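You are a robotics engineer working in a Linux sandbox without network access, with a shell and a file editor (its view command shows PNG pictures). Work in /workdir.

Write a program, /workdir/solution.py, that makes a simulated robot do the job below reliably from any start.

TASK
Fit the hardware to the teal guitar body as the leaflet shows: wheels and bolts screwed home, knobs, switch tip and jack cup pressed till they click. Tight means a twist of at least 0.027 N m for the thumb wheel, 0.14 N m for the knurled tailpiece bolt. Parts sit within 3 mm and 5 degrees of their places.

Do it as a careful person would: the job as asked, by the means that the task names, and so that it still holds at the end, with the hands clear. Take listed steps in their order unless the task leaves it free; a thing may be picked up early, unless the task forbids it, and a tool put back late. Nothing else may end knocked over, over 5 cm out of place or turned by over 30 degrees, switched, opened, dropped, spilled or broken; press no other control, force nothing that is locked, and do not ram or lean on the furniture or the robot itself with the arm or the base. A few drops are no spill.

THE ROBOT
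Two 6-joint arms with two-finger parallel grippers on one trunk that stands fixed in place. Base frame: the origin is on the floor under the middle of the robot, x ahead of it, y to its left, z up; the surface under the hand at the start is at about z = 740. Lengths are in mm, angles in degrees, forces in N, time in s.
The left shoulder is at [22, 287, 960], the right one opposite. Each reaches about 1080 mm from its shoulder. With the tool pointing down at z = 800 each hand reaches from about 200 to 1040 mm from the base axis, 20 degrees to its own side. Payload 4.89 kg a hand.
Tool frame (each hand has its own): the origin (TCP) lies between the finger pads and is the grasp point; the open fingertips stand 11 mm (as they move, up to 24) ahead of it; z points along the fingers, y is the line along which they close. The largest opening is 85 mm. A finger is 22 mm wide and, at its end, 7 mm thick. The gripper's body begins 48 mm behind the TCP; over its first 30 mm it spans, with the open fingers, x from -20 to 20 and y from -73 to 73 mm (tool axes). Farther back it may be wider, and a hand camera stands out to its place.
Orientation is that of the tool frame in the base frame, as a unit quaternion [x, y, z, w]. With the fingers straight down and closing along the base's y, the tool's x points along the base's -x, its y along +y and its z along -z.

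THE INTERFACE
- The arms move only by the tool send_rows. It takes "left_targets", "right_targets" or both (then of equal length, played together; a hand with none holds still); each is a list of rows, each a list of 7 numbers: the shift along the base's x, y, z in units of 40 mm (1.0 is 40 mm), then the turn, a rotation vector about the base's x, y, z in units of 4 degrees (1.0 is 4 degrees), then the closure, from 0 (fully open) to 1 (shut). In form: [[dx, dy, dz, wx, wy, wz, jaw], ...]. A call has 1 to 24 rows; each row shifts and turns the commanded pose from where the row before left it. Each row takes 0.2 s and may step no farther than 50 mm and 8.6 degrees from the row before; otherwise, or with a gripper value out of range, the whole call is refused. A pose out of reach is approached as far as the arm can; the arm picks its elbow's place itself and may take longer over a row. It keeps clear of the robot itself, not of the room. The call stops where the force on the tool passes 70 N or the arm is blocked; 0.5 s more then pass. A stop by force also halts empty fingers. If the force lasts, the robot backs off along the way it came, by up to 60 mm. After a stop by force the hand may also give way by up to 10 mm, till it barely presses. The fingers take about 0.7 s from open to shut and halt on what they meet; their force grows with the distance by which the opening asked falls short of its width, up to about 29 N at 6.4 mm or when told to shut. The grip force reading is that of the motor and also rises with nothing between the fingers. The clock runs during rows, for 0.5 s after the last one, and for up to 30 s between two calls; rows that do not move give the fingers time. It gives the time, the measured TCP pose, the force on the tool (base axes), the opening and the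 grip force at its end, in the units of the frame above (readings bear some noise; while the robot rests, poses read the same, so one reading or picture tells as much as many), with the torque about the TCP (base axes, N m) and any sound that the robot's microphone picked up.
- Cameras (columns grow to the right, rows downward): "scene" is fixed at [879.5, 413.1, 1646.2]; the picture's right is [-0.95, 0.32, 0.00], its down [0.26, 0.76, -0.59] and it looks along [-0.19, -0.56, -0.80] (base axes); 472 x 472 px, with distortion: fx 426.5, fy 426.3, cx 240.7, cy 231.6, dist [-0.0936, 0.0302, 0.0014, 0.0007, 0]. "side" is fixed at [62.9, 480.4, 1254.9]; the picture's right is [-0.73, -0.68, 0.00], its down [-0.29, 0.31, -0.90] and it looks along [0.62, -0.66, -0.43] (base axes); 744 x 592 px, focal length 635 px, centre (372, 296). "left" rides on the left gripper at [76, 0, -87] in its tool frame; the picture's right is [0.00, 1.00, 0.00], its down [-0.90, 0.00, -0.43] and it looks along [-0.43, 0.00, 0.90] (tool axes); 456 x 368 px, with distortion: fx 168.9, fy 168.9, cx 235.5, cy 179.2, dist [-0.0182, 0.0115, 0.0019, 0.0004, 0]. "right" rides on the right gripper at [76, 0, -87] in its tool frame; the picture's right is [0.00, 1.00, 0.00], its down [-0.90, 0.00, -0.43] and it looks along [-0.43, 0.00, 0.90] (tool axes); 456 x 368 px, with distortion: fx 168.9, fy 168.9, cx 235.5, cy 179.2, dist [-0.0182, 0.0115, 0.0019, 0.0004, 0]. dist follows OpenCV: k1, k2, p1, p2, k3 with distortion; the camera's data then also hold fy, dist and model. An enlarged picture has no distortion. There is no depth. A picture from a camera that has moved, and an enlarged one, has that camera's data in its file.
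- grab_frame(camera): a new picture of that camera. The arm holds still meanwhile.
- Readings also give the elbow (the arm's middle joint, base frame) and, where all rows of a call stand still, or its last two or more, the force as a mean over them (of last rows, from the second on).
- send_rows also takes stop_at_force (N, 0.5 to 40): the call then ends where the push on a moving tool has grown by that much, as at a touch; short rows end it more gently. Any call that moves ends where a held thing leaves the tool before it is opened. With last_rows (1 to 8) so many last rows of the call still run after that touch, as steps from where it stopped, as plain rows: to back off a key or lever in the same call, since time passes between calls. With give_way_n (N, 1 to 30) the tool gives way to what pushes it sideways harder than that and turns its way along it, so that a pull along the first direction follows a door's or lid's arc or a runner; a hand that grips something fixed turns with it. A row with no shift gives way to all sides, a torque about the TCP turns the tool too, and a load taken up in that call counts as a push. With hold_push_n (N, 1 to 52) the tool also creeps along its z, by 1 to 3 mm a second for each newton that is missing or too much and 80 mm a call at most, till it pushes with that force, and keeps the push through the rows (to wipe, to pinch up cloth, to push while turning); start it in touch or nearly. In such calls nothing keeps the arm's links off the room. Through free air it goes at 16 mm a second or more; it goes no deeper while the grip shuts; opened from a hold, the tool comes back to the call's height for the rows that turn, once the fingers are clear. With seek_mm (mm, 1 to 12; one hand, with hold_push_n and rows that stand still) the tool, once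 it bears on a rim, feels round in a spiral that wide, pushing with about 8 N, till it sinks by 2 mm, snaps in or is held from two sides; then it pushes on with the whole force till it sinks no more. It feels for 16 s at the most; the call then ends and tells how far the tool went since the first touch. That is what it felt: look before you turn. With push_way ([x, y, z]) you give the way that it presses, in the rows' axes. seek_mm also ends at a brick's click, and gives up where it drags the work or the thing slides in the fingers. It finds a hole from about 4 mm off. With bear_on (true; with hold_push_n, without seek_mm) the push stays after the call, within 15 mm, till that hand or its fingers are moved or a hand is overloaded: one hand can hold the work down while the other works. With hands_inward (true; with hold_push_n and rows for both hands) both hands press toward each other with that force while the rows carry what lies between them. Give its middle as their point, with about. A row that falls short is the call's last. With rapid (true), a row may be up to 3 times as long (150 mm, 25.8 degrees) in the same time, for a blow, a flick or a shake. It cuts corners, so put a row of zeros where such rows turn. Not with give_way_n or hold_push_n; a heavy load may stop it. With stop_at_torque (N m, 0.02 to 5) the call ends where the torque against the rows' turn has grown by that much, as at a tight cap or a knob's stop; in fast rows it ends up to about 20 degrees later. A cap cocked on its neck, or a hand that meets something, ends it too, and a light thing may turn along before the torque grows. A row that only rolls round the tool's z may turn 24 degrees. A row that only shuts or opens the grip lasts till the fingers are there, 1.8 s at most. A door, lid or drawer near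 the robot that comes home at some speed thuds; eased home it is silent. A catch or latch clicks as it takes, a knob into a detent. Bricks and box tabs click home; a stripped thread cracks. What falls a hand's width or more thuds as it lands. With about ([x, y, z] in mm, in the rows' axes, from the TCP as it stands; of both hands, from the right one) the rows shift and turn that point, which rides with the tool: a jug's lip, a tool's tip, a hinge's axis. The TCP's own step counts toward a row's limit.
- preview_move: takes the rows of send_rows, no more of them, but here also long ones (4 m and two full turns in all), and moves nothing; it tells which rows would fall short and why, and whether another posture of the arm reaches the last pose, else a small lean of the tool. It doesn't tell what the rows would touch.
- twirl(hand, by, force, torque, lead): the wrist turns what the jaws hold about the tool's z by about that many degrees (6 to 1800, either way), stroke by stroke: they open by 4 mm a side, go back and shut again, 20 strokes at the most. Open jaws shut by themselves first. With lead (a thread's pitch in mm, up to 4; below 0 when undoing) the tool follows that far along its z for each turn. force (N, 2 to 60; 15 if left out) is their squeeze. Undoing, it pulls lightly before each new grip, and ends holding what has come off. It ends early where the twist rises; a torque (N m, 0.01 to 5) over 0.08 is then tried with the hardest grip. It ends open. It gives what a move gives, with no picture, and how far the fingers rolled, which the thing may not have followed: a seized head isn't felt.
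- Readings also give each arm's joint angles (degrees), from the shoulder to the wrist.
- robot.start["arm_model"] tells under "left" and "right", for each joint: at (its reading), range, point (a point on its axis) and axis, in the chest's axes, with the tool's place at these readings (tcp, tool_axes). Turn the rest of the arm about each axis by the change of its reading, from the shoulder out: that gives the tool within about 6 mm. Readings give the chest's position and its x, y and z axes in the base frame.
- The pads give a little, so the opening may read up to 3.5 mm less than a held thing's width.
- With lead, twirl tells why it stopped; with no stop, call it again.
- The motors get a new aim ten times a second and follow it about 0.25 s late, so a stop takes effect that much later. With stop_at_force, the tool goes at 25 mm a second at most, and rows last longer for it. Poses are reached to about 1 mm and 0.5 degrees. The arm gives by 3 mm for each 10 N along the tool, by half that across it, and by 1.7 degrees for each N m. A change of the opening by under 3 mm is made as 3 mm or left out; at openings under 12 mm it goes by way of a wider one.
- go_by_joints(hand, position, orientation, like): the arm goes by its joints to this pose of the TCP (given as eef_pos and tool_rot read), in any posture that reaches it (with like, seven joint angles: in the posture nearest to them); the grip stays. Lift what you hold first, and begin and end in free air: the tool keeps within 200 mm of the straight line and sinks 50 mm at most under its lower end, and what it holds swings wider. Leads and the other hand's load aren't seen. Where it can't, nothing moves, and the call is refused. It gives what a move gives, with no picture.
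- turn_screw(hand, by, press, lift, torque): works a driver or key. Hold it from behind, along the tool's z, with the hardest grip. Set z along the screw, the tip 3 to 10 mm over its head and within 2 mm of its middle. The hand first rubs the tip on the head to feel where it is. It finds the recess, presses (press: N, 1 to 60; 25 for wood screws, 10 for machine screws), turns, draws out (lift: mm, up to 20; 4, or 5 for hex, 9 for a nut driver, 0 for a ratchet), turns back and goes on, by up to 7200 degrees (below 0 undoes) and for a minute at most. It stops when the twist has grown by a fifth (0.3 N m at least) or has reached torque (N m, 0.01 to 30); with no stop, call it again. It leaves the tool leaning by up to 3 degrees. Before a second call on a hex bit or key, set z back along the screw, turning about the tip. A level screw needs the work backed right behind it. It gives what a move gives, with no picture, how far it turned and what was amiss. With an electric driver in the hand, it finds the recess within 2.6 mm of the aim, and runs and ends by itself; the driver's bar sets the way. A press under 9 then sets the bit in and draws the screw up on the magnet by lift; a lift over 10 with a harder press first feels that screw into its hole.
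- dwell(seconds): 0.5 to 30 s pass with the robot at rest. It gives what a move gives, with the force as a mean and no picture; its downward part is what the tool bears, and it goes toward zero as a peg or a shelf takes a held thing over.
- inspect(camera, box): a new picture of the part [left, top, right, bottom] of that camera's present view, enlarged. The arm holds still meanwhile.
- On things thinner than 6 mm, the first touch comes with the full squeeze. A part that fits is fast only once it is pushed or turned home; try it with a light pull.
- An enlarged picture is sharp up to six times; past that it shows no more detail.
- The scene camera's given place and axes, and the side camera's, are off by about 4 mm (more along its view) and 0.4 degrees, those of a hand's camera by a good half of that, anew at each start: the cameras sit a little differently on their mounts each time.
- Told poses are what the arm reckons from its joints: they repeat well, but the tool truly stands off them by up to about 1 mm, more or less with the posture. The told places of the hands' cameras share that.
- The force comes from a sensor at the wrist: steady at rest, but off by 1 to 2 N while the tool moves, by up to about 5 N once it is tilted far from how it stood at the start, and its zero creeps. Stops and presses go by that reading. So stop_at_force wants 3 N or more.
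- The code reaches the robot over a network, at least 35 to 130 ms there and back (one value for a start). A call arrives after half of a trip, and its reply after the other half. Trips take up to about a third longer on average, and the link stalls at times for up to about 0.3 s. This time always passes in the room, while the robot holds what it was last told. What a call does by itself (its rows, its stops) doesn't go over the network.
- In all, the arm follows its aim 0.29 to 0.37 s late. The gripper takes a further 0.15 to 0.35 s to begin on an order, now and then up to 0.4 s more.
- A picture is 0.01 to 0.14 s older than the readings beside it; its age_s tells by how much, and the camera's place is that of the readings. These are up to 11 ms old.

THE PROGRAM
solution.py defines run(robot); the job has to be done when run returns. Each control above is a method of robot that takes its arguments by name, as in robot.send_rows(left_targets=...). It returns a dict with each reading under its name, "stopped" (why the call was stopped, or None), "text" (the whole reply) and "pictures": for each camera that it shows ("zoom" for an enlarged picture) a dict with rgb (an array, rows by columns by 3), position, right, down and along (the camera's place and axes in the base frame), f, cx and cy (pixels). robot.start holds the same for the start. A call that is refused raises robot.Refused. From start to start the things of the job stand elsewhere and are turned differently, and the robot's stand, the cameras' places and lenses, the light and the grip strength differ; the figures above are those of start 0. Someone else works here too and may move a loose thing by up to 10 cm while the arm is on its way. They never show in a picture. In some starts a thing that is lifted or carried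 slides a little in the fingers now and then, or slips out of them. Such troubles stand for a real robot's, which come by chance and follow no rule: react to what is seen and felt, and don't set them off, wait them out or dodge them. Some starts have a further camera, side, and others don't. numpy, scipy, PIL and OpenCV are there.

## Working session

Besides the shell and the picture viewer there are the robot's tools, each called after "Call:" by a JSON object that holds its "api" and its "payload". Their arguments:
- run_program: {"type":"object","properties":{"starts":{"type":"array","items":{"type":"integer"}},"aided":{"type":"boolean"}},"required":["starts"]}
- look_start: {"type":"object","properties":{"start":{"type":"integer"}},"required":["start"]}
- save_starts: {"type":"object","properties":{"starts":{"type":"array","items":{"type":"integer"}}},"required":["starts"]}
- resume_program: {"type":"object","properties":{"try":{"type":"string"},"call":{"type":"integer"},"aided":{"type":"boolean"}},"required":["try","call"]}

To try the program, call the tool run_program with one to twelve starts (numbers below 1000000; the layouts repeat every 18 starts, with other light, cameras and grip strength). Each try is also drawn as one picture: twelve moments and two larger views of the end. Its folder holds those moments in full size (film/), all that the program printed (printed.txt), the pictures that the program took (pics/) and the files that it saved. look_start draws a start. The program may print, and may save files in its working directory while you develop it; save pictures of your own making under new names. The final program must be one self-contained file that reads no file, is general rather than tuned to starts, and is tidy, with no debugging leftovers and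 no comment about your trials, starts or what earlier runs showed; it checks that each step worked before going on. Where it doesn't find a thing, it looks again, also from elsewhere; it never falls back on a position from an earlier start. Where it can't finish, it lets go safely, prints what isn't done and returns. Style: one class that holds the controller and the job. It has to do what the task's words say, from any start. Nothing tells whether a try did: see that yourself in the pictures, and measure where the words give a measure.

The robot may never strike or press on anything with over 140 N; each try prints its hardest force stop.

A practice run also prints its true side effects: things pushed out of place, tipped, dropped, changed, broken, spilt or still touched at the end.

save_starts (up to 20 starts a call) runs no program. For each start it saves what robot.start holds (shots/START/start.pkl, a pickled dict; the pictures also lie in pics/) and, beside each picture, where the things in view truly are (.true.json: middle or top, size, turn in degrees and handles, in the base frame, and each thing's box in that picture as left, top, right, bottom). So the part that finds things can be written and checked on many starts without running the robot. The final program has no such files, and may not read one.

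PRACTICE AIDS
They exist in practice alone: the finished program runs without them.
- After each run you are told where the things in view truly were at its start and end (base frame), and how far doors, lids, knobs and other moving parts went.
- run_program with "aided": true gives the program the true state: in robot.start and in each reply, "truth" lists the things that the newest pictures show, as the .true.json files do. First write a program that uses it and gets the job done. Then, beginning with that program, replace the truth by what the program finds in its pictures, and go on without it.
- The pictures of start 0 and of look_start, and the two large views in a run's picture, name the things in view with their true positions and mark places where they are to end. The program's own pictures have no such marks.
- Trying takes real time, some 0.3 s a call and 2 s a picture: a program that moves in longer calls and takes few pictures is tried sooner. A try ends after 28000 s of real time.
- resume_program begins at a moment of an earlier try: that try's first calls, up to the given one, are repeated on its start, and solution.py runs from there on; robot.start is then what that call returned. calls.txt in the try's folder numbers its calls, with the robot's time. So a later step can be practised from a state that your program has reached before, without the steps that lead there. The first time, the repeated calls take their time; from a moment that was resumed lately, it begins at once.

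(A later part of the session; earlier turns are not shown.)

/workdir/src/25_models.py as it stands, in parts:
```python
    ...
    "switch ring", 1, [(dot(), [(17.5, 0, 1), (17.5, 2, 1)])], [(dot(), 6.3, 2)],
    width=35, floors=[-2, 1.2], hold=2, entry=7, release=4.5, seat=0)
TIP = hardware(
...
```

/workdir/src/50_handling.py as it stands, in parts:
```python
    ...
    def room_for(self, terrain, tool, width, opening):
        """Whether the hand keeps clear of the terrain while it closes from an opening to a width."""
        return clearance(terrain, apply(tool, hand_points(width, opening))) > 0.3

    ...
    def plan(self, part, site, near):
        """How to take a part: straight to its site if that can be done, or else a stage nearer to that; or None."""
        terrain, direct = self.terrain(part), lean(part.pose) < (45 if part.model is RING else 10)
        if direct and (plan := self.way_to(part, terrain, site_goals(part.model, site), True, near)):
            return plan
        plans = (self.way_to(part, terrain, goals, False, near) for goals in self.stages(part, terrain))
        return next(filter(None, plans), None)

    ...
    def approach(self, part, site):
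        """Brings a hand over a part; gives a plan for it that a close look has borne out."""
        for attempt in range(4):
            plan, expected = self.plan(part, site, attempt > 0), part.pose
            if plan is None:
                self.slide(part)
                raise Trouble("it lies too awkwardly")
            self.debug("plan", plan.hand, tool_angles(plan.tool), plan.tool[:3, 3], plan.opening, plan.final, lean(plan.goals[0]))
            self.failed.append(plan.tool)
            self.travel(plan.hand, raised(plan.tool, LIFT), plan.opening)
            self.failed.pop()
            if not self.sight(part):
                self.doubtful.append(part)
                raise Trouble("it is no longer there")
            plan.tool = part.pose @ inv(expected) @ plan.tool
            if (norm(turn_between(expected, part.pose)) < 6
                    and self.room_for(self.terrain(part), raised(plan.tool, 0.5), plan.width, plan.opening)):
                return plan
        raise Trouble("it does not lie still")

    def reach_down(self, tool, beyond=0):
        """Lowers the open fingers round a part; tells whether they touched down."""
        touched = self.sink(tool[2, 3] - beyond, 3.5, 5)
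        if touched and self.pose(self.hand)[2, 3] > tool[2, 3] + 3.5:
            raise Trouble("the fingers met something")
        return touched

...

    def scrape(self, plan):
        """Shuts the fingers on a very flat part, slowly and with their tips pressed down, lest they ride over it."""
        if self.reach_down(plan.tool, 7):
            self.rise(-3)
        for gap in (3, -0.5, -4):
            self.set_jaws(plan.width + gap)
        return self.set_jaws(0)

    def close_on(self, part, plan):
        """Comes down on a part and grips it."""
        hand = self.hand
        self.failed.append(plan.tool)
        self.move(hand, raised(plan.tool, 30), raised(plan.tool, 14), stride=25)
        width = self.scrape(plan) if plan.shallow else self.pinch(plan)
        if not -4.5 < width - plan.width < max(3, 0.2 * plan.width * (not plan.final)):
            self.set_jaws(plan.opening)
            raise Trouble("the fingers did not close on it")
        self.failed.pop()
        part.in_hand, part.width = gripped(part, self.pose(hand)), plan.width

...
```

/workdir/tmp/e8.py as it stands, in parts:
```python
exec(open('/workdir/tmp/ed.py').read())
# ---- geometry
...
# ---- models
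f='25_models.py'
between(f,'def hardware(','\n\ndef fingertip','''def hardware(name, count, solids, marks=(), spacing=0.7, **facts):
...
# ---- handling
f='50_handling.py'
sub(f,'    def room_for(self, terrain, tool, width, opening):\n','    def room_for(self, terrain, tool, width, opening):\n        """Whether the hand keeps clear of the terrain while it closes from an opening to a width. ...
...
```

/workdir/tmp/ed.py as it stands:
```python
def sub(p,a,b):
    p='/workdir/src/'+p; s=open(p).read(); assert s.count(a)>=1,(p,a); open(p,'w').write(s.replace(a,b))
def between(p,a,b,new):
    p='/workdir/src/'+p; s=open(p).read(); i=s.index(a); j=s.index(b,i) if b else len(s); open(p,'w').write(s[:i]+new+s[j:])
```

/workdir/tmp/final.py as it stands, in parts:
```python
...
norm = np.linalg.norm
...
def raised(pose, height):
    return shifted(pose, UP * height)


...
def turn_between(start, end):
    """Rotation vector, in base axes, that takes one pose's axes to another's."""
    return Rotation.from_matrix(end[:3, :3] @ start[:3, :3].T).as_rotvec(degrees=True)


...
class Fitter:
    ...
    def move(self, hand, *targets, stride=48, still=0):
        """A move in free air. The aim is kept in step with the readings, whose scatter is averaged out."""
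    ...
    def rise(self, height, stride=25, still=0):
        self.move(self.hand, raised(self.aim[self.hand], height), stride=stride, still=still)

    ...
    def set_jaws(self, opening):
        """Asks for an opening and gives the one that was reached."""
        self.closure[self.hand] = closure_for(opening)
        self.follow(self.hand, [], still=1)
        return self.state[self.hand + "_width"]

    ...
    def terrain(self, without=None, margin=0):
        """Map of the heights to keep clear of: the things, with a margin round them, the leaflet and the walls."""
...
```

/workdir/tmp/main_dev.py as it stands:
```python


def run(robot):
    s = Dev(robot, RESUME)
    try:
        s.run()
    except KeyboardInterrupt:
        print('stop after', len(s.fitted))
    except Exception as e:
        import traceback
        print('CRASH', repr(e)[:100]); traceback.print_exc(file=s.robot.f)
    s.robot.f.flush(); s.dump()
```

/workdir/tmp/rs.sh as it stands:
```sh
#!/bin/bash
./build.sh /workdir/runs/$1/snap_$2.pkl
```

View /workdir/tmp/a.png

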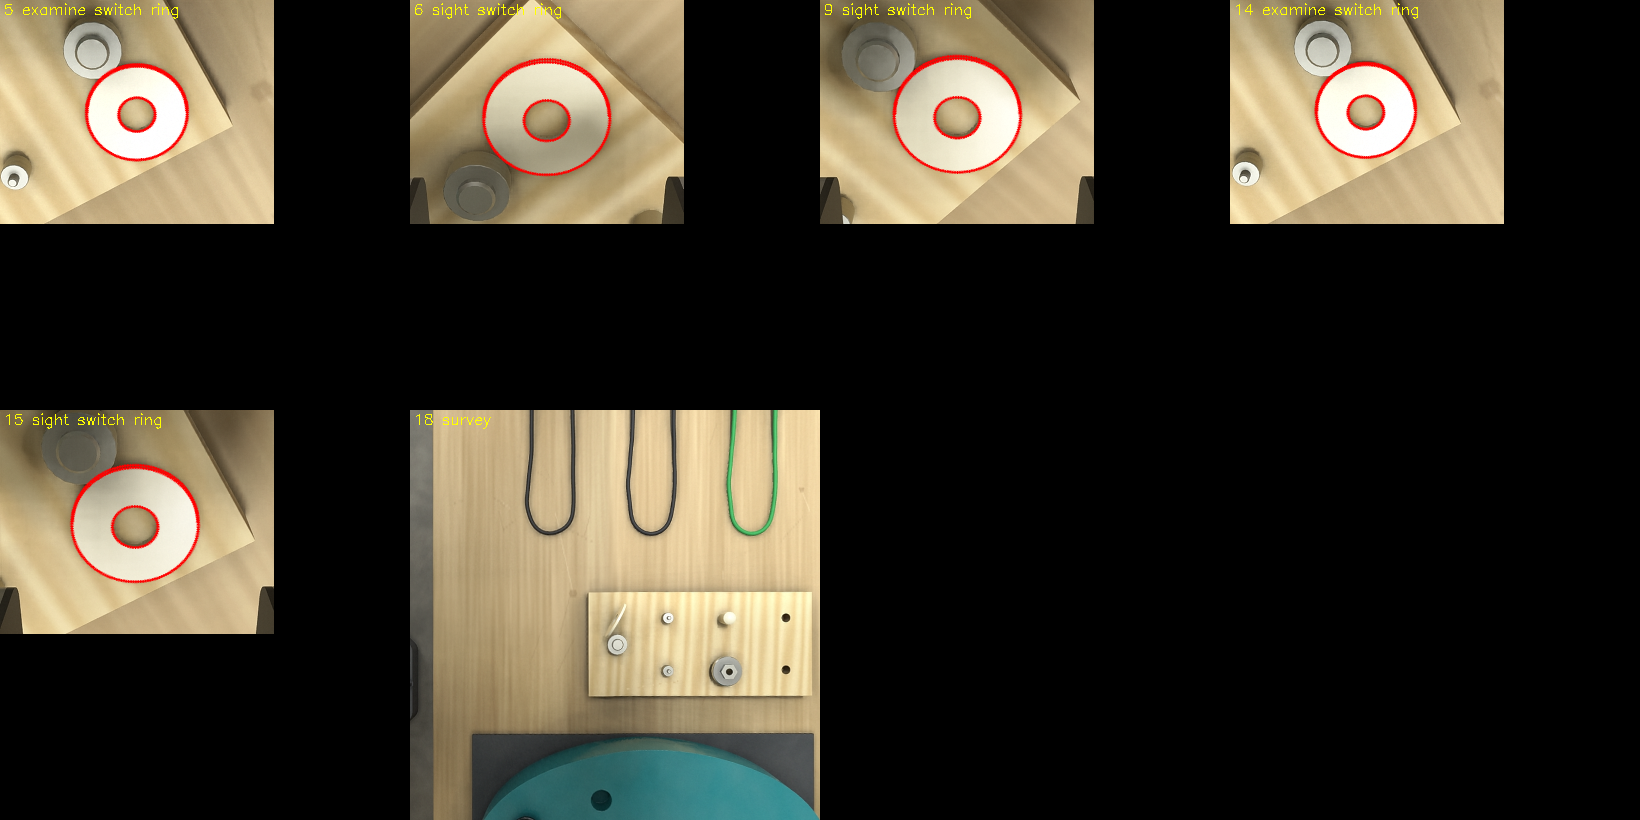

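```bash
cd /workdir; grep -n "" runs/038_start244/log.txt | sed -n '/\[15\] sight/,/=== step switch ring 3/p' | cut -c1-220; cat src/40_motion.py; cat src/28_maps.py
```

```text
72:[15] sight switch ring [ 0.53 -0.6   0.14] 0.0 0.86
73:  #51 t1231/1 r 2  [682.6, 172.9, 794.1] [60.2, 0.2, 0.1] F[0.0, 0.0, 0.6] Tz0.03 w49.1 g0.0 
74:  #52 t1233/2 r 7 {'stop_at_force': 5} [682.6, 173.0, 777.2] [60.2, 0.3, 0.0] F[0.0, 0.7, 1.5] Tz0.02 w49.1 g0.1 stopped in row 7 (rightF's lin
75:  #53 t1234/1 r 1  [682.6, 173.0, 777.1] [60.2, 0.1, 0.1] F[-0.9, -0.7, 6.7] Tz0.03 w49.7 g0.2 
76:  #54 t1236/1 r 1  [682.7, 173.4, 778.9] [60.3, -0.1, -0.1] F[-1.9, -1.9, 10.9] Tz0.02 w35.6 g2.0 
77:  #55 t1236/1 r 1  [682.7, 173.4, 778.9] [60.3, -0.1, -0.1] F[-1.9, -2.0, 10.9] Tz0.02 w35.6 g2.7 
78:  #56 t1238/2 r 1  [682.5, 174.0, 779.8] [60.3, -0.1, -0.1] F[-0.9, -0.7, 8.3] Tz0.03 w26.8 g4.9 
79:  #57 t1240/2 r 1  [682.6, 173.3, 780.2] [60.3, -0.1, -0.1] F[-2.3, -1.4, 12.5] Tz0.04 w2.0 g30.1 
80:  #58 t1242/2 r 1  [683.1, 173.2, 779.9] [60.3, -0.1, -0.1] F[-0.1, 0.5, 0.3] Tz0.02 w48.8 g0.0 
81: TROUBLE the fingers did not close on it
82: === step switch ring 3 call 742


# ---------------------------------------------------------------- the robot

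HANDS, OTHER = ("right", "left"), {"right": "left", "left": "right"}
LIFT, ATTEMPTS = 45, 8
HUBS = [(0, -90), (-60, 0), (-100, 150)]
ARM_SKIN = 75 * unit(grid(range(-2, 3), range(-2, 3), range(-2, 1)))


class Trouble(Exception):
    """A step that did not work."""


def leg(start, end, stride=48):
    """Poses of an eased move, a row apart; the wrist never turns through its back."""
    first, last = tool_angles(start), tool_angles(end)
    yawed, tilted, leant = abs(last - first)
    rows = max(norm(end[:3, 3] - start[:3, 3]) / stride, np.hypot(yawed + leant, tilted) / 8.2)
    steps = np.linspace(0, 1, int(1.35 * rows) + 2)[1:]
    poses = []
    for share in 0.4 * steps + 0.3 * (1 - np.cos(np.pi * steps)):
        yaw, tilt, side = first + share * (last - first)
        poses.append(upright(start[:3, 3] + share * (end - start)[:3, 3], yaw) @ frame(turn=(0, tilt, 0))
                     @ frame(turn=(side, 0, 0)) @ frame(turn=(0, 180, 0)))
    return poses


def legs(way, stride=48):
    """Poses, a row apart, along a way that is given by its corners."""
    return [pose for start, end in zip(way, way[1:]) if not np.allclose(start, end, atol=0.01)
            for pose in leg(start, end, stride)]


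def rolls(start, turn):
    """Poses, a row apart, of a roll about the tool's z."""
    return [start @ frame(turn=(0, 0, part)) for part in np.linspace(0, turn, int(abs(turn) / 22) + 2)[1:]]


def closure_for(opening):
    return float(np.clip(1 - opening / 85, 0, 1))


class Fitter:
    """The controller and the job."""

    def __init__(self, robot):
        self.robot, self.state = robot, robot.start
        self.aim = {hand: self.pose(hand) for hand in HANDS}
        self.closure = dict.fromkeys(HANDS, 0.0)
        self.mount = {hand: inv(self.pose(hand)) @ camera_pose(robot.start["pictures"][hand]) for hand in HANDS}
        self.mount_error = dict.fromkeys(HANDS, frame())
        self.calibrated = set()
        self.body = self.mat = self.tray = self.leaflet = None
        self.table_end, self.bounds = MAP_CORNER[1], height_map([], [])
        self.loose, self.fitted, self.doubtful, self.failed = [], [], [], []
        self.hand, self.held, self.last_seen = None, None, None
        self.ready = self.clicked = False
        self.solved = {}

    # ---- moving

    def pose(self, hand):
        pose = frame(self.state[hand + "_eef_pos"])
        pose[:3, :3] = Rotation.from_quat(self.state[hand + "_tool_rot"]).as_matrix()
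        return pose

    def note(self, reply):
        """Keeps a reply's readings and listens for a click; tells why the call was stopped, if it was."""
        self.state = reply
        self.clicked |= "snap" in reply["text"] or "click" in reply["text"]
        return reply["stopped"]

    def follow(self, hand, poses, still=0, **options):
        """Takes the tool through poses that lie a row apart; tells why it was stopped, if it was."""
        poses = [self.aim[hand]] + poses + (poses or [self.aim[hand]])[-1:] * still
        rows = [[*map(float, np.r_[(b - a)[:3, 3] / 40, turn_between(a, b) / 4]), self.closure[hand]]
                for a, b in zip(poses, poses[1:])]
        for k in range(0, len(rows), 24):
            if self.note(self.robot.send_rows(**{hand + "_targets": rows[k:k + 24]}, **options)):
                self.aim[hand] = self.pose(hand)
                return self.state["stopped"]
            self.aim[hand] = poses[:k + 25][-1]
        return None

    def move(self, hand, *targets, stride=48, still=0):
        """A move in free air. The aim is kept in step with the readings, whose scatter is averaged out."""
        if stopped := self.follow(hand, legs([self.aim[hand], *targets], stride), still):
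            raise Trouble(f"the arm was stopped ({stopped})")
        aim, pose = self.aim[hand], self.pose(hand)
        if still:
            shift, turn = (error * (1 if norm(error) > scatter else 0.35)
                           for error, scatter in (((pose - aim)[:3, 3], 1.4), (turn_between(aim, pose), 0.8)))
            self.debug("   off", (pose - aim)[:3, 3], turn_between(aim, pose))
            self.aim[hand] = frame(aim[:3, 3] + shift, turn) @ shifted(aim, -aim[:3, 3])
            if norm(shift) > 8:
                raise Trouble("the arm does not get there")

    def rise(self, height, stride=25, still=0):
        self.move(self.hand, raised(self.aim[self.hand], height), stride=stride, still=still)

    def sink(self, height, step, force):
        """Lowers the TCP straight to a height; tells whether it met something on the way."""
        hand, start = self.hand, self.aim[self.hand]
        drop = start[2, 3] - height
        depths = np.linspace(0, drop, int(abs(drop) / step) + 2)[1:]
        met = self.follow(hand, [raised(start, -depth) for depth in depths], stop_at_force=force)
        if met and "as was asked" in met:
            self.aim[hand] = raised(start, self.pose(hand)[2, 3] - start[2, 3])
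        return bool(met)

    def set_jaws(self, opening):
        """Asks for an opening and gives the one that was reached."""
        self.closure[self.hand] = closure_for(opening)
        self.follow(self.hand, [], still=1)
        return self.state[self.hand + "_width"]

    # ---- keeping clear

    def faces(self):
        """Corners of the level faces above the table, the uppermost first."""
        faces = [(self.body, *face) for face in BODY_FACES] + [(self.tray, TRAY_OUTLINE, 0), (self.mat, MAT_OUTLINE, 0)]
        return [apply(pose, [(x, y, z) for x, y in corners]) for pose, corners, z in faces if pose is not None]

    def standing(self, without=None):
        """Poses and models of all that is known to stand on the table, the tray and the body."""
        things = [(part.pose, part.model) for part in self.loose if part is not without]
        things += [] if self.tray is None else [(self.tray, PEGS)]
        return things + [(self.body @ frame(at), model) for at, model in STUDS + self.fitted if self.body is not None]

    def relief(self, without=None):
        """Map of the heights of the things, in cells of 1 mm."""
        return height_map(self.faces(), self.standing(without))

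    def terrain(self, without=None, margin=0):
        """Map of the heights to keep clear of: the things, with a margin round them, the leaflet and the walls."""
        terrain = grown(self.relief(without), margin)
        if self.leaflet is None:
            return terrain
        heights = np.maximum(terrain, height_map([], [(self.leaflet, LEAFLET)]))
        column, row = cells((self.leaflet[0, 3] + 210, self.table_end - 15))
        heights[:row] = heights[:, column:] = 2000
        return heights

    def reaches(self, hand, pose):
        """Whether the arm gets there, well inside its limits, with its links clear of the room and the other hand."""
        key, chest = (hand, pose.round(2).tobytes()), np.array(self.state["chest position"])
        if key not in self.solved:
            self.solved[key] = arm_solve(self.robot.start["arm_model"][hand], shifted(pose, -chest))
        if self.solved[key] is None:
            return False
        angles, points = self.solved[key]
        elbow, wrist, knuckle, flange = points[3:] + chest
        links = np.vstack([np.linspace(elbow, wrist, 8), knuckle, flange - 100 * pose[:3, 2]])
        to_other = np.vstack([links, flange, pose[:3, 3]]) - self.home(OTHER[hand])[:3, 3]
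        return (angles[3] > 18 and abs(angles[6]) < 168 and 25 < abs(angles[5]) < 155
                and min(elbow[1], wrist[1], knuckle[1], flange[1]) > self.table_end + 68
                and norm(to_other[:, :2], axis=1).min() > 170
                and clearance(self.bounds, (links[:, None] + ARM_SKIN).reshape(-1, 3)) > 0)

    def route(self, hand, target, opening=None):
        """Corners of a clear way for the hand and what it holds, or None. Both ends are met from above."""
        start, width = self.aim[hand], self.state[hand + "_width"]
        terrain = self.terrain(self.held, 10)
        points = hand_points(min(width, opening or width), max(width, opening or width))
        if self.held:
            points = np.vstack([points, apply(self.held.in_hand, self.held.model.points[::3])])

        def high(pose, height):
            return raised(pose, max(height - apply(pose, points)[:, 2].min(), 0))

        def over(pose, place):
            return shifted(pose, (*(place - pose[:3, 3])[:2], 0))

        ways = [[high(start, z), high(target, z)] for z in (TABLE + 55, TABLE + 85, TABLE + 130)]
        for at in HUBS if self.body is not None else ():
            hub = apply(self.body, (*at, 0))
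            ways += [[first, over(first, hub), over(last, hub), last] for first, last in ways[1:3]]
        for way in ways:
            swept = np.vstack([apply(pose, points) for pose in legs(way, 12) or way])
            if clearance(terrain, swept) > 10 and all(self.reaches(hand, pose) for pose in legs(way)[1:]):
                return way + [target]
        return None

    def travel(self, hand, target, opening=None):
        """Brings a hand to a pose in free air, after the other one has made room; sets the jaws on the way."""
        if hand != self.hand:
            self.park(OTHER[hand])
            self.hand = hand
        way = self.route(hand, target, opening)
        if way is None:
            raise Trouble("there is no clear way")
        if opening is not None and abs(opening - self.state[hand + "_width"]) > 1.5:
            if not np.allclose(way[0], self.aim[hand]):
                self.move(hand, way[0])
            self.closure[hand] = closure_for(opening)
        self.move(hand, *way, stride=32 if self.held else 48, still=1)

    def home(self, hand):
        """Where a hand waits, out of the way of the work."""
        y = 420 if hand == "left" else -350 if self.leaflet is None else max(-480, self.table_end + 220)
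        return tool_pose((480 if hand == "left" else 400, y, 1000))

    def park(self, hand):
        if norm((self.home(hand) - self.aim[hand])[:3, 3]) > 20:
            self.move(hand, *self.route(hand, self.home(hand)) or [raised(self.aim[hand], 100)])

    # ---- looking

    def look(self, hand, points, margin, terrain=None):
        """Enlarged picture of some points and a margin (mm) round them."""
        lens, tool = self.robot.start["pictures"][hand], self.pose(hand)
        local = apply(inv(tool @ self.mount[hand] @ self.mount_error[hand]), np.atleast_2d(points))
        centre, size = (lens["cx"], lens["cy"]), np.array(lens["rgb"].shape[1::-1])
        low, high = ((local[:, :2] + side * margin) / local[:, 2:] * lens["f"] + centre for side in (-1, 1))
        extent = size * np.clip(((high.max(axis=0) - low.min(axis=0)) / size).max(), 1 / 6, 1) / 2
        middle = np.clip((high.max(axis=0) + low.min(axis=0)) / 2, extent, size - extent)
        window = [*map(float, np.r_[middle - extent, middle + extent])]
        picture = self.robot.inspect(camera=hand, box=window)["pictures"]["zoom"]
        camera = camera_pose(picture)
        camera[:3, 3] = tool[:3, 3] - camera[:3, :3] @ inv(self.mount[hand])[:3, 3]
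        screens = [placed(planes, tool) for planes in finger_hulls(self.state[hand + "_width"])]
        return make_view(picture, camera @ self.mount_error[hand], screens, terrain)

    def viewpoint(self, point, distance, yaw, tilt=0, slant=15):
        """Tool pose whose camera sees a point from a distance, slant degrees off the tool's z."""
        pose = tool_pose(point, yaw, tilt)
        ray = np.array([-np.sin(np.radians(slant)), 0, np.cos(np.radians(slant))])
        return pose @ frame(-ray * distance - self.mount["right"][:3, 3])

    def calibrate(self, hand):
        """Finds how the hand's camera really sits by seeing the tailpiece holes from several sides."""
        sightings = []
        for yaws, distance in (((0, 20, -20), 320), ((0, 20, -20), 160), ((80, 60, 40), 160), ((-80, -60, -40), 160)):
            poses = [self.viewpoint(self.body[:3, 3], distance, yaw, tilt, 25)
                     for tilt in (0, -15, -25) for yaw in yaws]
            pose = next((pose for pose in poses if self.reaches(hand, pose) and self.route(hand, pose)), None)
            if pose is not None:
                self.travel(hand, pose, 85)
                view = self.look(hand, apply(self.body, HOLE_PAIR.points), 14)
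                levels = [raised(self.body, z) for z in range(-9, 10, 2)]
                found, score = locate([view], HOLE_PAIR, levels, 14, (5, 5, 6, 0, 0, 2))
                self.debug('holes', (found - self.body)[:3, 3], score, view=view, fits=[(HOLE_PAIR, found)])
                if score > 0.5:
                    sightings.append((view, *traced(view, HOLE_PAIR, found)))
        if len(sightings) < 3:
            raise Trouble("the tailpiece holes are not to be seen")

        def misfit(x):
            errors = [x[:6] / (2, 2, 4, 0.2, 0.2, 0.2)]
            for view, points, pixels, normals in sightings:
                moved = SimpleNamespace(**{**vars(view), "pose": view.pose @ frame(x[:3], x[3:6])})
                body = self.body @ upright((*x[6:8], 0), x[8])
                errors.append(((project(moved, apply(body, points)) - pixels) * normals).sum(axis=1))
            return np.concatenate(errors)

        x = least_squares(misfit, np.zeros(9), loss="soft_l1").x
        self.debug("calibrate", hand, len(sightings), x, np.std(misfit(x)))
        self.mount_error[hand] = self.mount_error[hand] @ frame(x[:3], x[3:6])
        self.body = self.body @ upright((*x[6:8], 0), x[8])
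        self.calibrated.add(hand)


# ---------------------------------------------------------------- height maps

MAP_CORNER, MAP_SIZE = np.array([-200, -1200]), (2400, 1700)


def cells(points):
    """Columns and rows of the map's cells under some points."""
    at = np.round(np.asarray(points)[..., :2] - MAP_CORNER)
    return np.clip(at, 0, np.subtract(MAP_SIZE[::-1], 1)).astype(np.int32)


def tops(pose, model):
    """For each solid of a thing, the corners of a level face that covers it from above."""
    clouds = [apply(pose, np.vstack([ring(core, r + 1, z, model.spacing + 2)[0] for r, z, _ in profile]))
              for core, profile in model.solids]
    return [np.maximum(points[ConvexHull(points[:, :2]).vertices], (-np.inf, -np.inf, points[:, 2].max()))
            for points in clouds]


def height_map(faces, things):
    """Heights, in cells of 1 mm, of level faces (the uppermost first) and of things, each given as (pose, model)."""
    heights = np.full(MAP_SIZE, TABLE, np.float32)
    for corners in faces[::-1] + sorted((top for thing in things for top in tops(*thing)), key=lambda top: top[0, 2]):
        cv2.fillPoly(heights, [cells(corners)], float(corners[0, 2]))
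    return heights


def ground(terrain, points):
    """The terrain's heights under some points."""
    at = cells(points)
    return terrain[at[..., 1], at[..., 0]]


def clearance(terrain, points):
    """How far the points keep over the terrain; below zero, they sink into it."""
    return (points[:, 2] - ground(terrain, points)).min()


def grown(terrain, margin):
    """The terrain with its rises widened by a margin, or narrowed by one below zero."""
    return (cv2.dilate if margin > 0 else cv2.erode)(terrain, np.ones((2 * abs(margin) + 1,) * 2))
```

```bash
cd /workdir; ls runs | sed 's/_start.*//' | uniq -c | tr '\n' ' '; echo; for r in runs/03[23]_*; do echo "$(basename $r): $(grep -e '=== step' -e TROUBLE $r/log.txt | awk '/=== step/{s=$3" "$4} /TROUBLE/{sub(/ *TROUBLE /,""); print s": "$0}' | tr '\n' ';' | cut -c1-250)"; done; grep -v '^    ' runs/037_start244/log.txt | cut -c1-170 | tail -60
```

```text
      1 002       1 003       1 004       1 005       2 006       1 007       9 008       9 009       1 010       1 011       1 012       1 013       9 014       8 015       4 016       1 017       1 018       8 019       1 020       1 021      10 022      12 023       1 024       1 025       1 026       1 027       1 028       1 029       1 030       1 031      12 032      12 033       1 034      12 035       1 036       1 037       1 038 
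032_start216: tailpiece 0: the arm was stopped (stopped in row 8 (right hand): the held thing left the tool; the commanded pose is now the measured one);tailpiece 1: the arm was stopped (stopped in row 6 (right hand): the held thing left the tool; the commanded po
032_start217: switch tip: it lies too awkwardly;
032_start219: switch tip: there is no place to set it down;
032_start221: bridge 0: the arm was stopped (stopped in row 15 (right hand): the held thing left the tool; the commanded pose is now the measured one);
032_start223: pickup 0: the arm was stopped (stopped in row 24 (right hand): the held thing left the tool; the commanded pose is now the measured one);thumb wheel: it is not home;
032_start225: switch tip: the fingers met something;
032_start228: 
032_start229: 
032_start230: 
032_start231: 
032_start232: bridge 0: the arm was stopped (stopped in row 5 (right hand): the held thing left the tool; the commanded pose is now the measured one);tailpiece 0: the arm was stopped (stopped in row 4 (right hand): the held thing left the tool; the commanded pose 
032_start233: pickup 0: it is no longer there;bridge 0: it is no longer there;bridge 1: it is nowhere to be seen;bridge 2: it is nowhere to be seen;bridge 3: it is nowhere to be seen;bridge 4: it is nowhere to be seen;
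033_start234: 
033_start235: switch tip: it lies too awkwardly;
033_start236: pickup 0: the arm was stopped (stopped in row 11 (right hand): the held thing left the tool; the commanded pose is now the measured one);
033_start237: pickup 0: the arm was stopped (stopped in row 5 (right hand): the held thing left the tool; the commanded pose is now the measured one);switch tip: it is not on its site;switch tip: it lies too awkwardly;switch tip: it lies too awkwardly;
033_start238: 
033_start240: 
033_start242: orange knob: it is no longer there;
033_start243: 
033_start244: pickup 0: the arm was stopped (stopped in row 6 (right hand): the held thing left the tool; the commanded pose is now the measured one);
033_start245: thumb wheel: the fingers did not close on it;thumb wheel: it is nowhere to be seen;thumb wheel: it lies too awkwardly;thumb wheel: it slipped out of the fingers;
033_start247: pickup 0: the arm was stopped (stopped in row 5 (right hand): the held thing left the tool; the commanded pose is now the measured one);thumb wheel: it is no longer there;switch tip: the arm was stopped (stopped in row 24 (right hand): the held thing
033_start251: 
  #20 t1476/2 r 1  [651.9, 76.6, 807.7] [-90.2, 0.0, 0.0] F[-0.4, -0.1, 0.5] Tz0.02 w38.0 g0.1 
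  #21 t1478/1 r 3  [651.9, 76.7, 776.0] [-90.2, -0.0, -0.2] F[-0.7, 0.0, 0.5] Tz0.03 w38.0 g0.1 
  #22 t1479/1 r 2  [652.0, 76.6, 770.5] [-90.2, 0.0, 0.0] F[-0.2, 0.3, 0.9] Tz0.03 w38.0 g0.1 
  #23 t1481/3 r 9 {'stop_at_force': 3} [652.0, 76.7, 762.5] [-90.2, 0.0, 0.0] F[-0.7, 0.0, 1.3] Tz0.03 w38.0 g0.1 stopped in row 8 (rightF's lin
  #24 t1482/2 r 5  [652.4, 76.7, 762.3] [-90.2, -0.0, -0.2] F[-3.6, -3.0, 16.9] Tz0.03 w39.2 g2.9 
  #25 t1484/3 r 1  [652.5, 77.0, 763.3] [-90.1, 0.0, 0.0] F[-4.8, -3.0, 19.0] Tz0.01 w33.7 g34.7 
  #26 t1486/4 r 8  [652.2, 76.8, 774.2] [-90.1, 0.0, 0.0] F[-0.5, -0.1, 0.2] Tz0.01 w33.7 g35.3 
[3] LIFTED 33.7
  #28 t1489/4 r 12 {'stop_at_force': 3} [652.7, 77.0, 763.4] [-90.1, 0.0, 0.0] F[-0.7, -0.4, 1.3] Tz0.02 w33.7 g35.1 stopped in row 10 (rightF's li
  #29 t1491/3 r 1  [652.7, 77.0, 763.4] [-90.1, 0.0, 0.0] F[-0.7, 0.2, 0.5] Tz0.02 w41.2 g0.1 
  #30 t1492/1 r 2  [652.0, 77.4, 782.9] [-90.1, 0.0, 0.0] F[-0.2, 0.5, 0.8] Tz0.01 w41.2 g0.0 
 VARIANT hard slow
  #31 t1493/2 r 4  [652.0, 76.9, 807.0] [-90.1, 0.0, 0.0] F[-0.2, 0.2, 0.9] Tz0.02 w41.2 g0.1 
[4] sight switch ring [ 0.59 -0.06  0.3 ] 0.0 0.88
  #33 t1495/2 r 1  [652.1, 76.9, 806.9] [-90.1, 0.0, 0.0] F[-0.3, 0.1, 0.9] Tz0.01 w38.0 g0.1 
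  #34 t1496/2 r 3  [652.8, 77.0, 776.6] [-90.1, 0.0, 0.0] F[-0.7, 0.3, 1.0] Tz0.03 w38.0 g0.1 
  #35 t1497/1 r 2  [653.0, 77.0, 770.6] [-90.1, 0.0, 0.0] F[-0.4, 0.0, 0.7] Tz0.03 w38.0 g0.0 
  #36 t1499/2 r 9 {'stop_at_force': 3} [652.7, 76.9, 762.6] [-90.1, 0.0, 0.0] F[-0.7, 0.1, 1.6] Tz0.02 w38.0 g0.1 stopped in row 7 (rightF's lin
  #37 t1502/3 r 5  [653.3, 77.3, 761.8] [-90.2, 0.1, 0.1] F[-2.3, -2.6, 18.9] Tz0.04 w42.5 g9.6 
  #38 t1503/2 r 1  [652.7, 77.5, 763.0] [-90.0, 0.0, 0.0] F[-3.3, -2.6, 18.3] Tz0.01 w33.7 g7.2 
  #39 t1504/3 r 1  [653.0, 77.6, 763.0] [-90.1, 0.0, 0.0] F[-4.7, -3.3, 19.1] Tz-0.04 w33.7 g19.6 
  #40 t1505/3 r 1  [653.0, 77.6, 763.1] [-90.2, 0.2, -0.0] F[-3.3, -0.4, 18.3] Tz-0.01 w33.7 g35.1 
  #41 t1507/5 r 8  [652.6, 76.9, 774.7] [-90.1, 0.0, 0.0] F[-0.3, 0.2, -0.2] Tz0.0 w33.7 g34.5 
[5] LIFTED 33.7
  #43 t1510/5 r 12 {'stop_at_force': 3} [652.9, 76.9, 763.3] [-90.1, 0.0, 0.0] F[-0.3, -0.1, 1.5] Tz0.02 w33.7 g35.0 stopped in row 10 (rightF's li
  #44 t1511/2 r 1  [652.9, 76.9, 763.3] [-90.1, 0.0, 0.0] F[-0.5, -0.2, 0.5] Tz0.03 w41.2 g0.1 
  #45 t1512/1 r 2  [652.6, 76.9, 783.0] [-90.1, 0.0, 0.0] F[-0.3, 0.2, 1.0] Tz0.0 w41.2 g0.1 
 VARIANT harder
  #46 t1514/2 r 4  [652.7, 76.7, 807.2] [-90.1, 0.0, 0.0] F[-0.4, -0.2, 0.5] Tz0.02 w41.2 g0.1 
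[6] sight switch ring [ 0.57 -0.19  0.46] 0.0 0.88
  #48 t1515/2 r 1  [652.7, 76.7, 807.2] [-90.1, 0.0, 0.0] F[-0.3, -0.3, 0.6] Tz0.03 w38.3 g0.0 
  #49 t1517/2 r 3  [652.6, 76.6, 776.3] [-90.1, 0.0, 0.0] F[-0.6, 0.4, 1.1] Tz0.03 w38.3 g0.1 
  #50 t1518/1 r 2  [652.8, 77.7, 770.3] [-90.1, 0.0, 0.0] F[-0.7, 0.4, 1.6] Tz0.01 w38.3 g0.1 
  #51 t1520/2 r 9 {'stop_at_force': 3} [652.9, 77.6, 762.6] [-90.1, 0.0, 0.0] F[-0.4, 0.0, 1.3] Tz0.02 w38.3 g0.0 stopped in row 7 (rightF's lin
  #52 t1522/2 r 5  [653.0, 77.7, 762.6] [-90.2, 0.1, 0.1] F[-7.7, -2.6, 29.5] Tz0.02 w37.3 g9.2 
  #53 t1523/2 r 1  [653.5, 77.8, 763.0] [-90.1, 0.0, 0.0] F[-7.1, -5.0, 29.4] Tz0.02 w34.4 g8.5 
  #54 t1524/2 r 1  [653.5, 77.8, 763.2] [-90.2, 0.2, -0.0] F[-7.3, -3.0, 30.8] Tz0.0 w33.7 g18.2 
  #55 t1525/2 r 1  [653.6, 77.9, 763.3] [-90.2, 0.2, -0.0] F[-7.5, -2.8, 31.4] Tz-0.03 w33.7 g34.3 
  #56 t1527/5 r 8  [653.2, 76.9, 773.9] [-90.2, 0.2, -0.0] F[-0.2, -0.1, 0.7] Tz0.01 w33.7 g33.2 
[7] LIFTED 33.7
  #58 t1530/5 r 12 {'stop_at_force': 3} [653.4, 77.1, 763.4] [-90.2, 0.2, -0.0] F[-0.2, 0.6, 1.7] Tz0.02 w33.7 g33.7 stopped in row 10 (rightF's li
  #59 t1531/2 r 1  [653.4, 77.1, 763.3] [-90.2, 0.2, -0.0] F[-0.3, 0.4, 0.5] Tz0.01 w41.2 g0.1 
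  #60 t1532/1 r 2  [653.6, 76.9, 783.1] [-90.2, 0.2, -0.0] F[-0.2, 0.2, 0.4] Tz0.01 w41.2 g0.1 
 VARIANT above
  #61 t1534/2 r 4  [653.3, 76.9, 807.5] [-90.2, 0.2, -0.0] F[-0.7, 0.3, 0.9] Tz0.01 w41.2 g0.2 
[8] sight switch ring [ 0.92 -0.74  0.38] 0.0 0.88
  #63 t1536/2 r 1  [653.4, 76.9, 807.4] [-89.6, 0.1, -0.1] F[-0.6, 0.2, 0.8] Tz0.02 w38.0 g0.1 
  #64 t1537/2 r 3  [654.1, 75.7, 776.2] [-89.6, 0.1, -0.1] F[-0.8, 0.1, 0.7] Tz0.02 w38.0 g0.0 
  #65 t1538/1 r 2  [654.0, 75.9, 770.3] [-89.6, 0.1, -0.1] F[-0.6, 0.4, 0.7] Tz0.04 w38.0 g0.1 
  #66 t1540/2 r 9 {'stop_at_force': 3} [653.8, 75.7, 762.7] [-89.6, 0.1, -0.1] F[-0.4, 0.3, 1.4] Tz0.02 w38.0 g0.1 stopped in row 7 (rightF's lin
  #67 t1542/2 r 5  [653.8, 75.8, 763.8] [-89.6, 0.1, -0.1] F[-0.4, -0.5, 0.5] Tz0.02 w38.0 g0.1 
  #68 t1543/2 r 1  [653.8, 75.8, 763.7] [-90.1, 0.1, -0.1] F[-0.7, -0.5, 0.6] Tz0.01 w34.0 g0.0 
  #69 t1545/3 r 1  [653.8, 75.9, 765.0] [-90.1, 0.0, 0.3] F[-1.9, -0.2, 3.7] Tz0.03 w31.7 g0.9 stopped in row 1 (right hand): the held thing left the tool; the commanded 
  #70 t1546/2 r 1  [654.0, 76.0, 765.8] [-90.2, 0.0, 0.3] F[-0.8, 0.0, 2.0] Tz0.0 w0.0 g25.8 
  #71 t1547/1 r 1  [653.7, 75.7, 769.5] [-90.2, 0.0, 0.3] F[-0.5, -0.1, 0.2] Tz0.02 w0.0 g26.8 stopped in row 1 (right hand): the held thing left the tool; the commanded 
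Traceback (most recent call last):
  File "solution.py", line 2072, in run
  File "solution.py", line 1005, in rise
  File "solution.py", line 994, in move
<run_path>.Trouble: the arm was stopped (stopped in row 1 (right hand): the held thing left the tool; the commanded pose is now the measured one)
```

```bash
cd /workdir; cat tmp/x1.py tmp/x.sh; cat tmp/dev.py
```

```text
def run(robot):
    s = Dev(robot, RESUME)
    try:
        s.hand = h = 'right'; s.get_clear()
        part = SimpleNamespace(model=RING, pose=frame((649.5, 78.7, 740)), score=2); s.loose.append(part)
        def where():
            s.travel(h, raised(tool_pose((*part.pose[:2, 3], 762.4), -90), 45), 41); s.sight(part); part.pose[2, 3] = 740
            return tool_pose((*part.pose[:2, 3], 762.4), -90)
        def jaw_rows(openings, **o):
            s.closure[h] = closure_for(openings[-1])
            s.note(s.robot.send_rows(right_targets=[[0] * 6 + [closure_for(w)] for w in openings], **o))
        for name, first, extra, steps in (('light slow', 38, 0, (34.5, 31, 0)), ('hard', 38, 8, (0,)), ('hard slow', 38, 8, (34.5, 31, 0)), ('harder', 38, 14, (34.5, 31, 0)), ('above', 38, -0.8, (34.5, 31, 0))):
            s.debug('VARIANT', name)
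            tool = where(); s.set_jaws(first); s.move(h, raised(tool, 14), stride=25, still=1); s.move(h, raised(tool, 8), still=1)
            s.sink(757, 1.5, 3)
            s.follow(h, [raised(s.aim[h], -extra * k / 3) for k in (1, 2, 3)], still=2)
            for w in steps:
                if s.set_jaws(w) < 30: break
            if s.state[h + '_width'] > 30:
                s.follow(h, [raised(s.aim[h], (extra + 12) * k / 6) for k in range(1, 7)], still=2)
                s.debug('LIFTED', s.state[h + '_width'], view=s.look(h, apply(s.pose(h), (0, 0, 22)), 25))
                s.sink(757, 1.5, 3)
            else:
                s.rise(extra + 5)
            s.set_jaws(41); s.rise(20)
    except Exception as e:
        import traceback
        print('CRASH', repr(e)[:100]); traceback.print_exc(file=s.robot.f)
    s.robot.f.flush(); s.dump()
#!/bin/bash
# x.sh run call experiment.py : dev build whose run() is the experiment
tmp/rs.sh $1 $2 && cat $3 >> solution.py && python -c "import solution"


import pickle, time
np.set_printoptions(suppress=True, linewidth=220, precision=2)


class Spy:
    def __init__(s, robot):
        s.r = robot; s.start = robot.start; s.Refused = robot.Refused; s.f = open('log.txt', 'w'); s.t0 = time.time(); s.n = 0; s.truth = robot.start.get('truth')

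    def __getattr__(s, name):
        def call(**kw):
            if s.n >= MAXCALLS or time.time() - s.t0 > MAXTIME: raise KeyboardInterrupt
            t0 = time.time(); r = getattr(s.r, name)(**kw); s.n += 1; t0 = time.time() - t0
            if r.get('truth'): s.truth = r['truth']
            if 'time' in r and name != 'grab_frame':
                h = kw.get('hand') or ('left' if 'left_targets' in kw else 'right')
                rows = kw.get(h + '_targets'); o = {k: v for k, v in kw.items() if 'targets' not in k and k != 'hand'}
                P = frame(r[h + '_eef_pos']); P[:3, :3] = Rotation.from_quat(r[h + '_tool_rot']).as_matrix()
                extra = [l for l in r['text'].split('\n') if l.strip() and not l.startswith(('left_', 'right_', 'chest', 'time', 'truth', 'left joints', 'right joints'))]
                print(f"  #{s.n} t{r['time']:.0f}/{t0:.0f} {h[0]} {name if not rows else len(rows)} {o or ''} {r[h+'_eef_pos']} {tool_angles(P).round(1).tolist()} F{r[h+'_force']} Tz{r[h+'_torque'][2]} w{r[h+'_width']} g{r[h+'_grasp_force']} {' | '.join(l[:150].replace(' hand): the force on the tool changed by as much as was asked; the commanded pose now lies on the row', 'F')[:(30 if 'force on the tool changed' in l else 150)] for l in extra)}", file=s.f, flush=True)
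            return r
        return call


NAMES = {id(v): k for k, v in globals().items() if isinstance(v, SimpleNamespace)}


class Dev(Fitter):
    def __init__(s, robot, resume=None):
        s.shots = []; s.n0 = 0
        if not resume: return Fitter.__init__(s, Spy(robot))
        p = pickle.Unpickler(open(resume, 'rb')); p.persistent_load = lambda k: globals()[k]
        d, start = p.load(); s.robot = Spy(robot); s.robot.start = {**robot.start, **start}
        Fitter.__init__(s, s.robot); vars(s).update(d); s.bounds = np.maximum(s.terrain(), 756) + 28; s.ready = True; s.n0 = int(resume.split('snap_')[1][:-4])

    def debug(s, *a, view=None, views=(), fits=()):
        tag = ''
        if a[0] == '=== step':
            with open(f'snap_{s.robot.n + s.n0}.pkl', 'wb') as f:
                p = pickle.Pickler(f); p.persistent_id = lambda o: NAMES.get(id(o))
                p.dump(({k: v for k, v in vars(s).items() if k not in ('robot', 'state', 'shots', 'solved', 'n0', 'get_ready', 'rng', 'dropped', 'troubles', 'bounds')}, {k: s.robot.start[k] for k in ('pictures', 'arm_model')}))
            a += (f'call {s.robot.n + s.n0}',); s.dump()
        for view in [view] if view is not None else views:
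            tag = f'[{len(s.shots)}]'
            s.shots.append(dict(name=' '.join(x for x in a[:2] if isinstance(x, str)), rgb=view.rgb, pose=view.pose, focal=view.focal, centre=view.centre, screens=view.screens, n=s.robot.n, things=[(p, NAMES[id(m)]) for p, m in s.standing()], world=(s.body, s.mat, s.tray, s.leaflet, s.table_end), fitted=[(at, NAMES[id(m)]) for at, m in s.fitted], loose=[(q.pose, NAMES[id(q.model)]) for q in s.loose],
                                fits=[([k for k, v in globals().items() if v is m][0], p) for m, p in fits], truth=s.robot.truth, tool=s.pose(s.hand) if s.hand else None))
        print(tag, *[round(x, 2) if isinstance(x, float) else x for x in a], file=s.robot.f, flush=True)

    def fit(s, model, at, feature, again):
        if len(s.fitted) >= STOP: raise KeyboardInterrupt
        if len(s.fitted) in SKIP:
            s.skipped = getattr(s, 'skipped', []) + [model]; s.fitted.append(((*at, -40), SimpleNamespace(**vars(model)))); NAMES[id(s.fitted[-1][1])] = NAMES[id(model)]; return
        try: Fitter.fit(s, model, at, feature, again)
        except Trouble as trouble:
            if 'on purpose' not in str(trouble):
                print('T', model.name[:12], str(trouble)[:32]); s.troubles = getattr(s, 'troubles', 0) + (3 if 'nowhere' in str(trouble) else 1)
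                if s.troubles >= MAXTROUBLE: s.debug('TROUBLE', str(trouble)); raise KeyboardInterrupt
            raise

    def travel(s, hand, target, opening=None):
        if not hasattr(s, 'rng'): s.rng = np.random.default_rng(int(abs(s.aim['right'][0, 3]) * 1000) + SEED); s.dropped = set()
        key = len(s.fitted)
        if s.held and key not in s.dropped and lean(s.held.pose) < 10 and s.rng.random() < DROP.get(s.held.model.name, DROP.get('all', 0)) and norm((target - s.aim[hand])[:2, 3]) > 60 and (way := s.route(hand, target)):
            s.dropped.add(key)
            if s.rng.random() < TUMBLE: s.tumble(hand)
            poses = legs([s.aim[hand], *way], 32); k = int(s.rng.integers(1, len(poses)))
            poses = [s.aim[hand]] + poses[:k + 4]
            rows = [[*map(float, np.r_[(b - a)[:3, 3] / 40, turn_between(a, b) / 4]), 1.0 if i < k else closure_for(s.held.width + 14)] for i, (a, b) in enumerate(zip(poses, poses[1:]))]
            rows += [[0] * 6 + rows[-1][6:]] * 3
            for j in range(len(rows) % 24 - 24 if len(rows) % 24 else 0, len(rows), 24): s.note(s.robot.send_rows(**{hand + '_targets': rows[max(j, 0):j + 24]}))
            s.aim[hand] = s.pose(hand); s.closure[hand] = rows[-1][6]; s.held.pose = s.pose(hand); s.debug('DROPPED', s.held.model.name, s.pose(hand)[:3, 3]); s.lose(s.held)
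            raise Trouble('dropped on purpose')
        Fitter.travel(s, hand, target, opening)

    def tumble(s, hand):
        part, ter = s.held, s.terrain(s.held, 3)
        for _ in range(200):
            at = apply(s.body, (s.rng.uniform(-150, 200), s.rng.uniform(-380, 200), 30))
            T = upright(at, s.rng.uniform(-80, 80)) @ frame(turn=(0, 0 if part.model.long else s.rng.uniform(-30, 70), 0)) @ frame(turn=(s.rng.choice([-1, 1]) * s.rng.uniform(50, 75), 0, 0)) @ frame(turn=(0, 180, 0))
            T = raised(T, 4 - clearance(ter, np.vstack([apply(T, hand_points(part.width, part.width + 30)), apply(T @ part.in_hand, part.model.points)])))
            if T[2, 3] - ground(ter, T[:3, 3]) < 65 and T[2, 3] < 860 and s.reaches(hand, T) and s.route(hand, T):
                Fitter.travel(s, hand, T); s.set_jaws(part.width + 25); s.move(hand, T @ frame(-UP * 40)); part.pose = T; s.debug('DROPPED tumbling', part.model.name, T[:3, 3]); s.lose(part)
                raise Trouble('dropped on purpose')

    def dump(s):
        pickle.dump(s.shots, open('shots.pkl', 'wb'))
```

```bash
cd /workdir; cat tmp/off.py tmp/ed.py; ls tmp; ls runs/038_start244 runs/038_start244/snap*; cat build.sh
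```

```text
import glob,pickle,sys,os
exec("".join(open(f).read() for f in sorted(glob.glob("/workdir/src/*.py"))+["/workdir/tmp/dev.py"]))
def snap(run,call=None,step=None):
    d=glob.glob(f'/workdir/runs/{run}*')[0]
    if call is None: call=int([l for l in open(d+'/log.txt') if '=== step '+step in l][0].split()[-1])
    p=pickle.Unpickler(open(f'{d}/snap_{call}.pkl','rb')); p.persistent_load=lambda k: globals()[k]
    v,start=p.load(); s=Fitter.__new__(Fitter); vars(s).update(v); s.solved={}; s.failed=[]; s.doubtful=[]; s.robot=SimpleNamespace(start=start)
    s.state={'chest position':[0,0,960],'right_width':85,'left_width':85}
    for h in HANDS: s.state[h+'_eef_pos']=s.aim[h][:3,3]; s.state[h+'_tool_rot']=Rotation.from_matrix(s.aim[h][:3,:3]).as_quat()
    s.bounds=np.maximum(s.terrain(),756)+28
    s.debug=lambda *a,**k: print(*a)
    return s
def sub(p,a,b):
    p='/workdir/src/'+p; s=open(p).read(); assert s.count(a)>=1,(p,a); open(p,'w').write(s.replace(a,b))
def between(p,a,b,new):
    p='/workdir/src/'+p; s=open(p).read(); i=s.index(a); j=s.index(b,i) if b else len(s); open(p,'w').write(s[:i]+new+s[j:])
__pycache__
a.png
b.png
base.py
cal0.py
cal1.py
cal2.py
cal3.py
cal4.py
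collect.py
dev.py
e.py
e1.py
e2.py
e3.py
e4.py
e5.py
e6.py
e7.py
e8.py
ed.py
err.py
ev.sh
exp1.py
exp2.py
exp3.py
exp4.py
exp5.py
f1.py
f10.py
f2.py
f3.py
f4.pkl
f4.py
f5.py
f6.pkl
f6.py
f7.py
f8.py
f9.py
final.py
final_035.py
fix2.pkl
fix4.pkl
fix4r0.pkl
fix4r1.pkl
g1.py
g2.py
g3.py
lg.sh
lib.py
lint.py
m1.png
m2.png
main_dev.py
mont.py
o1.txt
o2.txt
off.py
rs.sh
s1.py
s2.py
s3.py
s4.py
s5.py
s6.py
s7.py
sheet.py
shots.py
src_019
src_022
src_023
src_032
src_033
src_034
src_035
stats.py
t1.py
t10.py
t11.py
t12.py
t13.py
t14.py
t15.py
t16.py
t17.py
t2.py
t3.py
t4.py
t5.py
t6.py
t7.py
t8.py
t8.txt
t9.py
truth18.txt
v1.py
v2.py
vis0.py
wall.py
x.sh
x1.py
zs.py
runs/038_start244/snap_684.pkl
runs/038_start244/snap_692.pkl
runs/038_start244/snap_716.pkl
runs/038_start244/snap_742.pkl
runs/038_start244/snap_829.pkl

runs/038_start244:
calls.txt
film
film.png
log.txt
pics
printed.txt
shots.pkl
snap_684.pkl
snap_692.pkl
snap_716.pkl
snap_742.pkl
snap_829.pkl
solution.py
#!/bin/bash
# usage: [DROP="{'all': .5}"] [SEED=0] build.sh [snapshot]
(cat src/*.py tmp/dev.py; echo "DROP = ${DROP:-dict()}; SEED = ${SEED:-0}; STOP = ${STOP:-99}; TUMBLE = ${TUMBLE:-0}; SKIP = ${SKIP:-()}; MAXCALLS = ${MAXCALLS:-1400}; MAXTIME = ${MAXTIME:-99999}; MAXTROUBLE = ${MAXTROUBLE:-6}"; if [ -n "$1" ]; then echo "RESUME = '$1'"; else echo "RESUME = None"; fi; cat tmp/main_dev.py) > solution.py && python -c "import solution"
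```

```bash
cd /workdir; cat tmp/t17.py; cat > tmp/e.py <<'E'
exec(open('/workdir/tmp/ed.py').read())
between('50_handling.py','    def scrape(','    def close_on(','''    def scrape(self, plan):
        """Shuts the fingers on a very flat part, slowly and with their tips pressed down, lest they ride over it."""
        self.set_jaws(plan.width + 3.5)
        self.move(self.hand, raised(plan.tool, 8), still=1)
        if self.reach_down(plan.tool, 7):
            self.rise(-7)
        for gap in (-0.5, -4):
            self.set_jaws(plan.width + gap)
        return self.set_jaws(0)

''')
sub('50_handling.py','''            if (norm(turn_between(expected, part.pose)) < 6
                    and self.room_for(self.terrain(part), raised(plan.tool, 0.5), plan.width, plan.opening)):
                return plan
''','''            shift, turn = norm((part.pose - expected)[:3, 3]), norm(turn_between(expected, part.pose))
            if (shift < 0.7 and turn < 1
                    or turn < 6 and self.room_for(self.terrain(part), raised(plan.tool, 0.5), plan.width, plan.opening)):
                return plan
''')
sub('25_models.py','    width=35, floors=[-2, 1.2]','    rests=(0, 90), width=35, floors=[-2, 1.2]')
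E
python tmp/e.py
```

```text
import sys,glob,pickle,hashlib
d=sys.argv[1]
exec(open('/workdir/tmp/off.py').read().replace('/workdir/src/',d+'/'))
exec(open('/workdir/tmp/t1.py').read().split("if __name__")[0].split('\n',1)[1].replace("round(time.time()-t,1)","0"))
def view_of(e): return make_view(dict(rgb=e['rgb'],f=e['focal'],cx=e['centre'][0],cy=e['centre'][1]),e['pose'],e['screens'])
def h(x): return hashlib.md5(repr(x).encode()).hexdigest()[:8]
np.set_printoptions(threshold=10**9)
for k,v in sorted(globals().items()):
    if k.isupper() and k not in('NAMES',): print(k,h(sorted(vars(v).items())) if isinstance(v,SimpleNamespace) else h(v) if k not in ('HARDWARE','STEPS','TRAY_SEATS') else h([(getattr(x,'name',0) or [getattr(y,'name',None) or (y.points if hasattr(y,'points') else y) for y in x]) for x in v]))
for m in HARDWARE:
    for tilt in (0,20,70,90,180):
        p=SimpleNamespace(model=m,pose=resting(m,tilt,33)); print(m.name,tilt,h([(g.tool,g.cost,g.span) for g in grasps(p)]), release_opening(SimpleNamespace(model=m,width=m.width),p.pose))
for r in ('033_start235','033_start245','033_start237'):
    s=snap(r,min(int(f.split('_')[-1][:-4]) for f in glob.glob(f'runs/{r}/snap_*.pkl'))); s.hand='right'
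    for hh in HANDS: s.aim[hh]=s.home(hh)
    S=pickle.load(open(f'runs/{r}/shots.pkl','rb')); keep=list(s.loose); s.loose=[]
    for e in [e for e in S if e['name']=='survey'][:3]:
        for p in s.candidates(view_of(e)): print(p.model.name,p.pose[:3,3],round(p.score,3))
    s.loose=[p for p in keep if p.model is not BOLT]
    for p in s.suspects(view_of([e for e in S if e['name']=='survey'][2])): print(p.model.name,p.pose[:3,3],round(p.score,3))
    s.loose=keep
    for model,at,_ in STEPS:
        ps=[p for p in s.loose if p.model is model]; site=s.body@frame((*at,0))
        if ps:
            p=min(ps,key=lambda p:norm((p.pose-site)[:2,3])); chain(s,p,site); s.loose=[q for q in s.loose if q is not p]
        s.fitted.append(((*at,model.seat),model))
```

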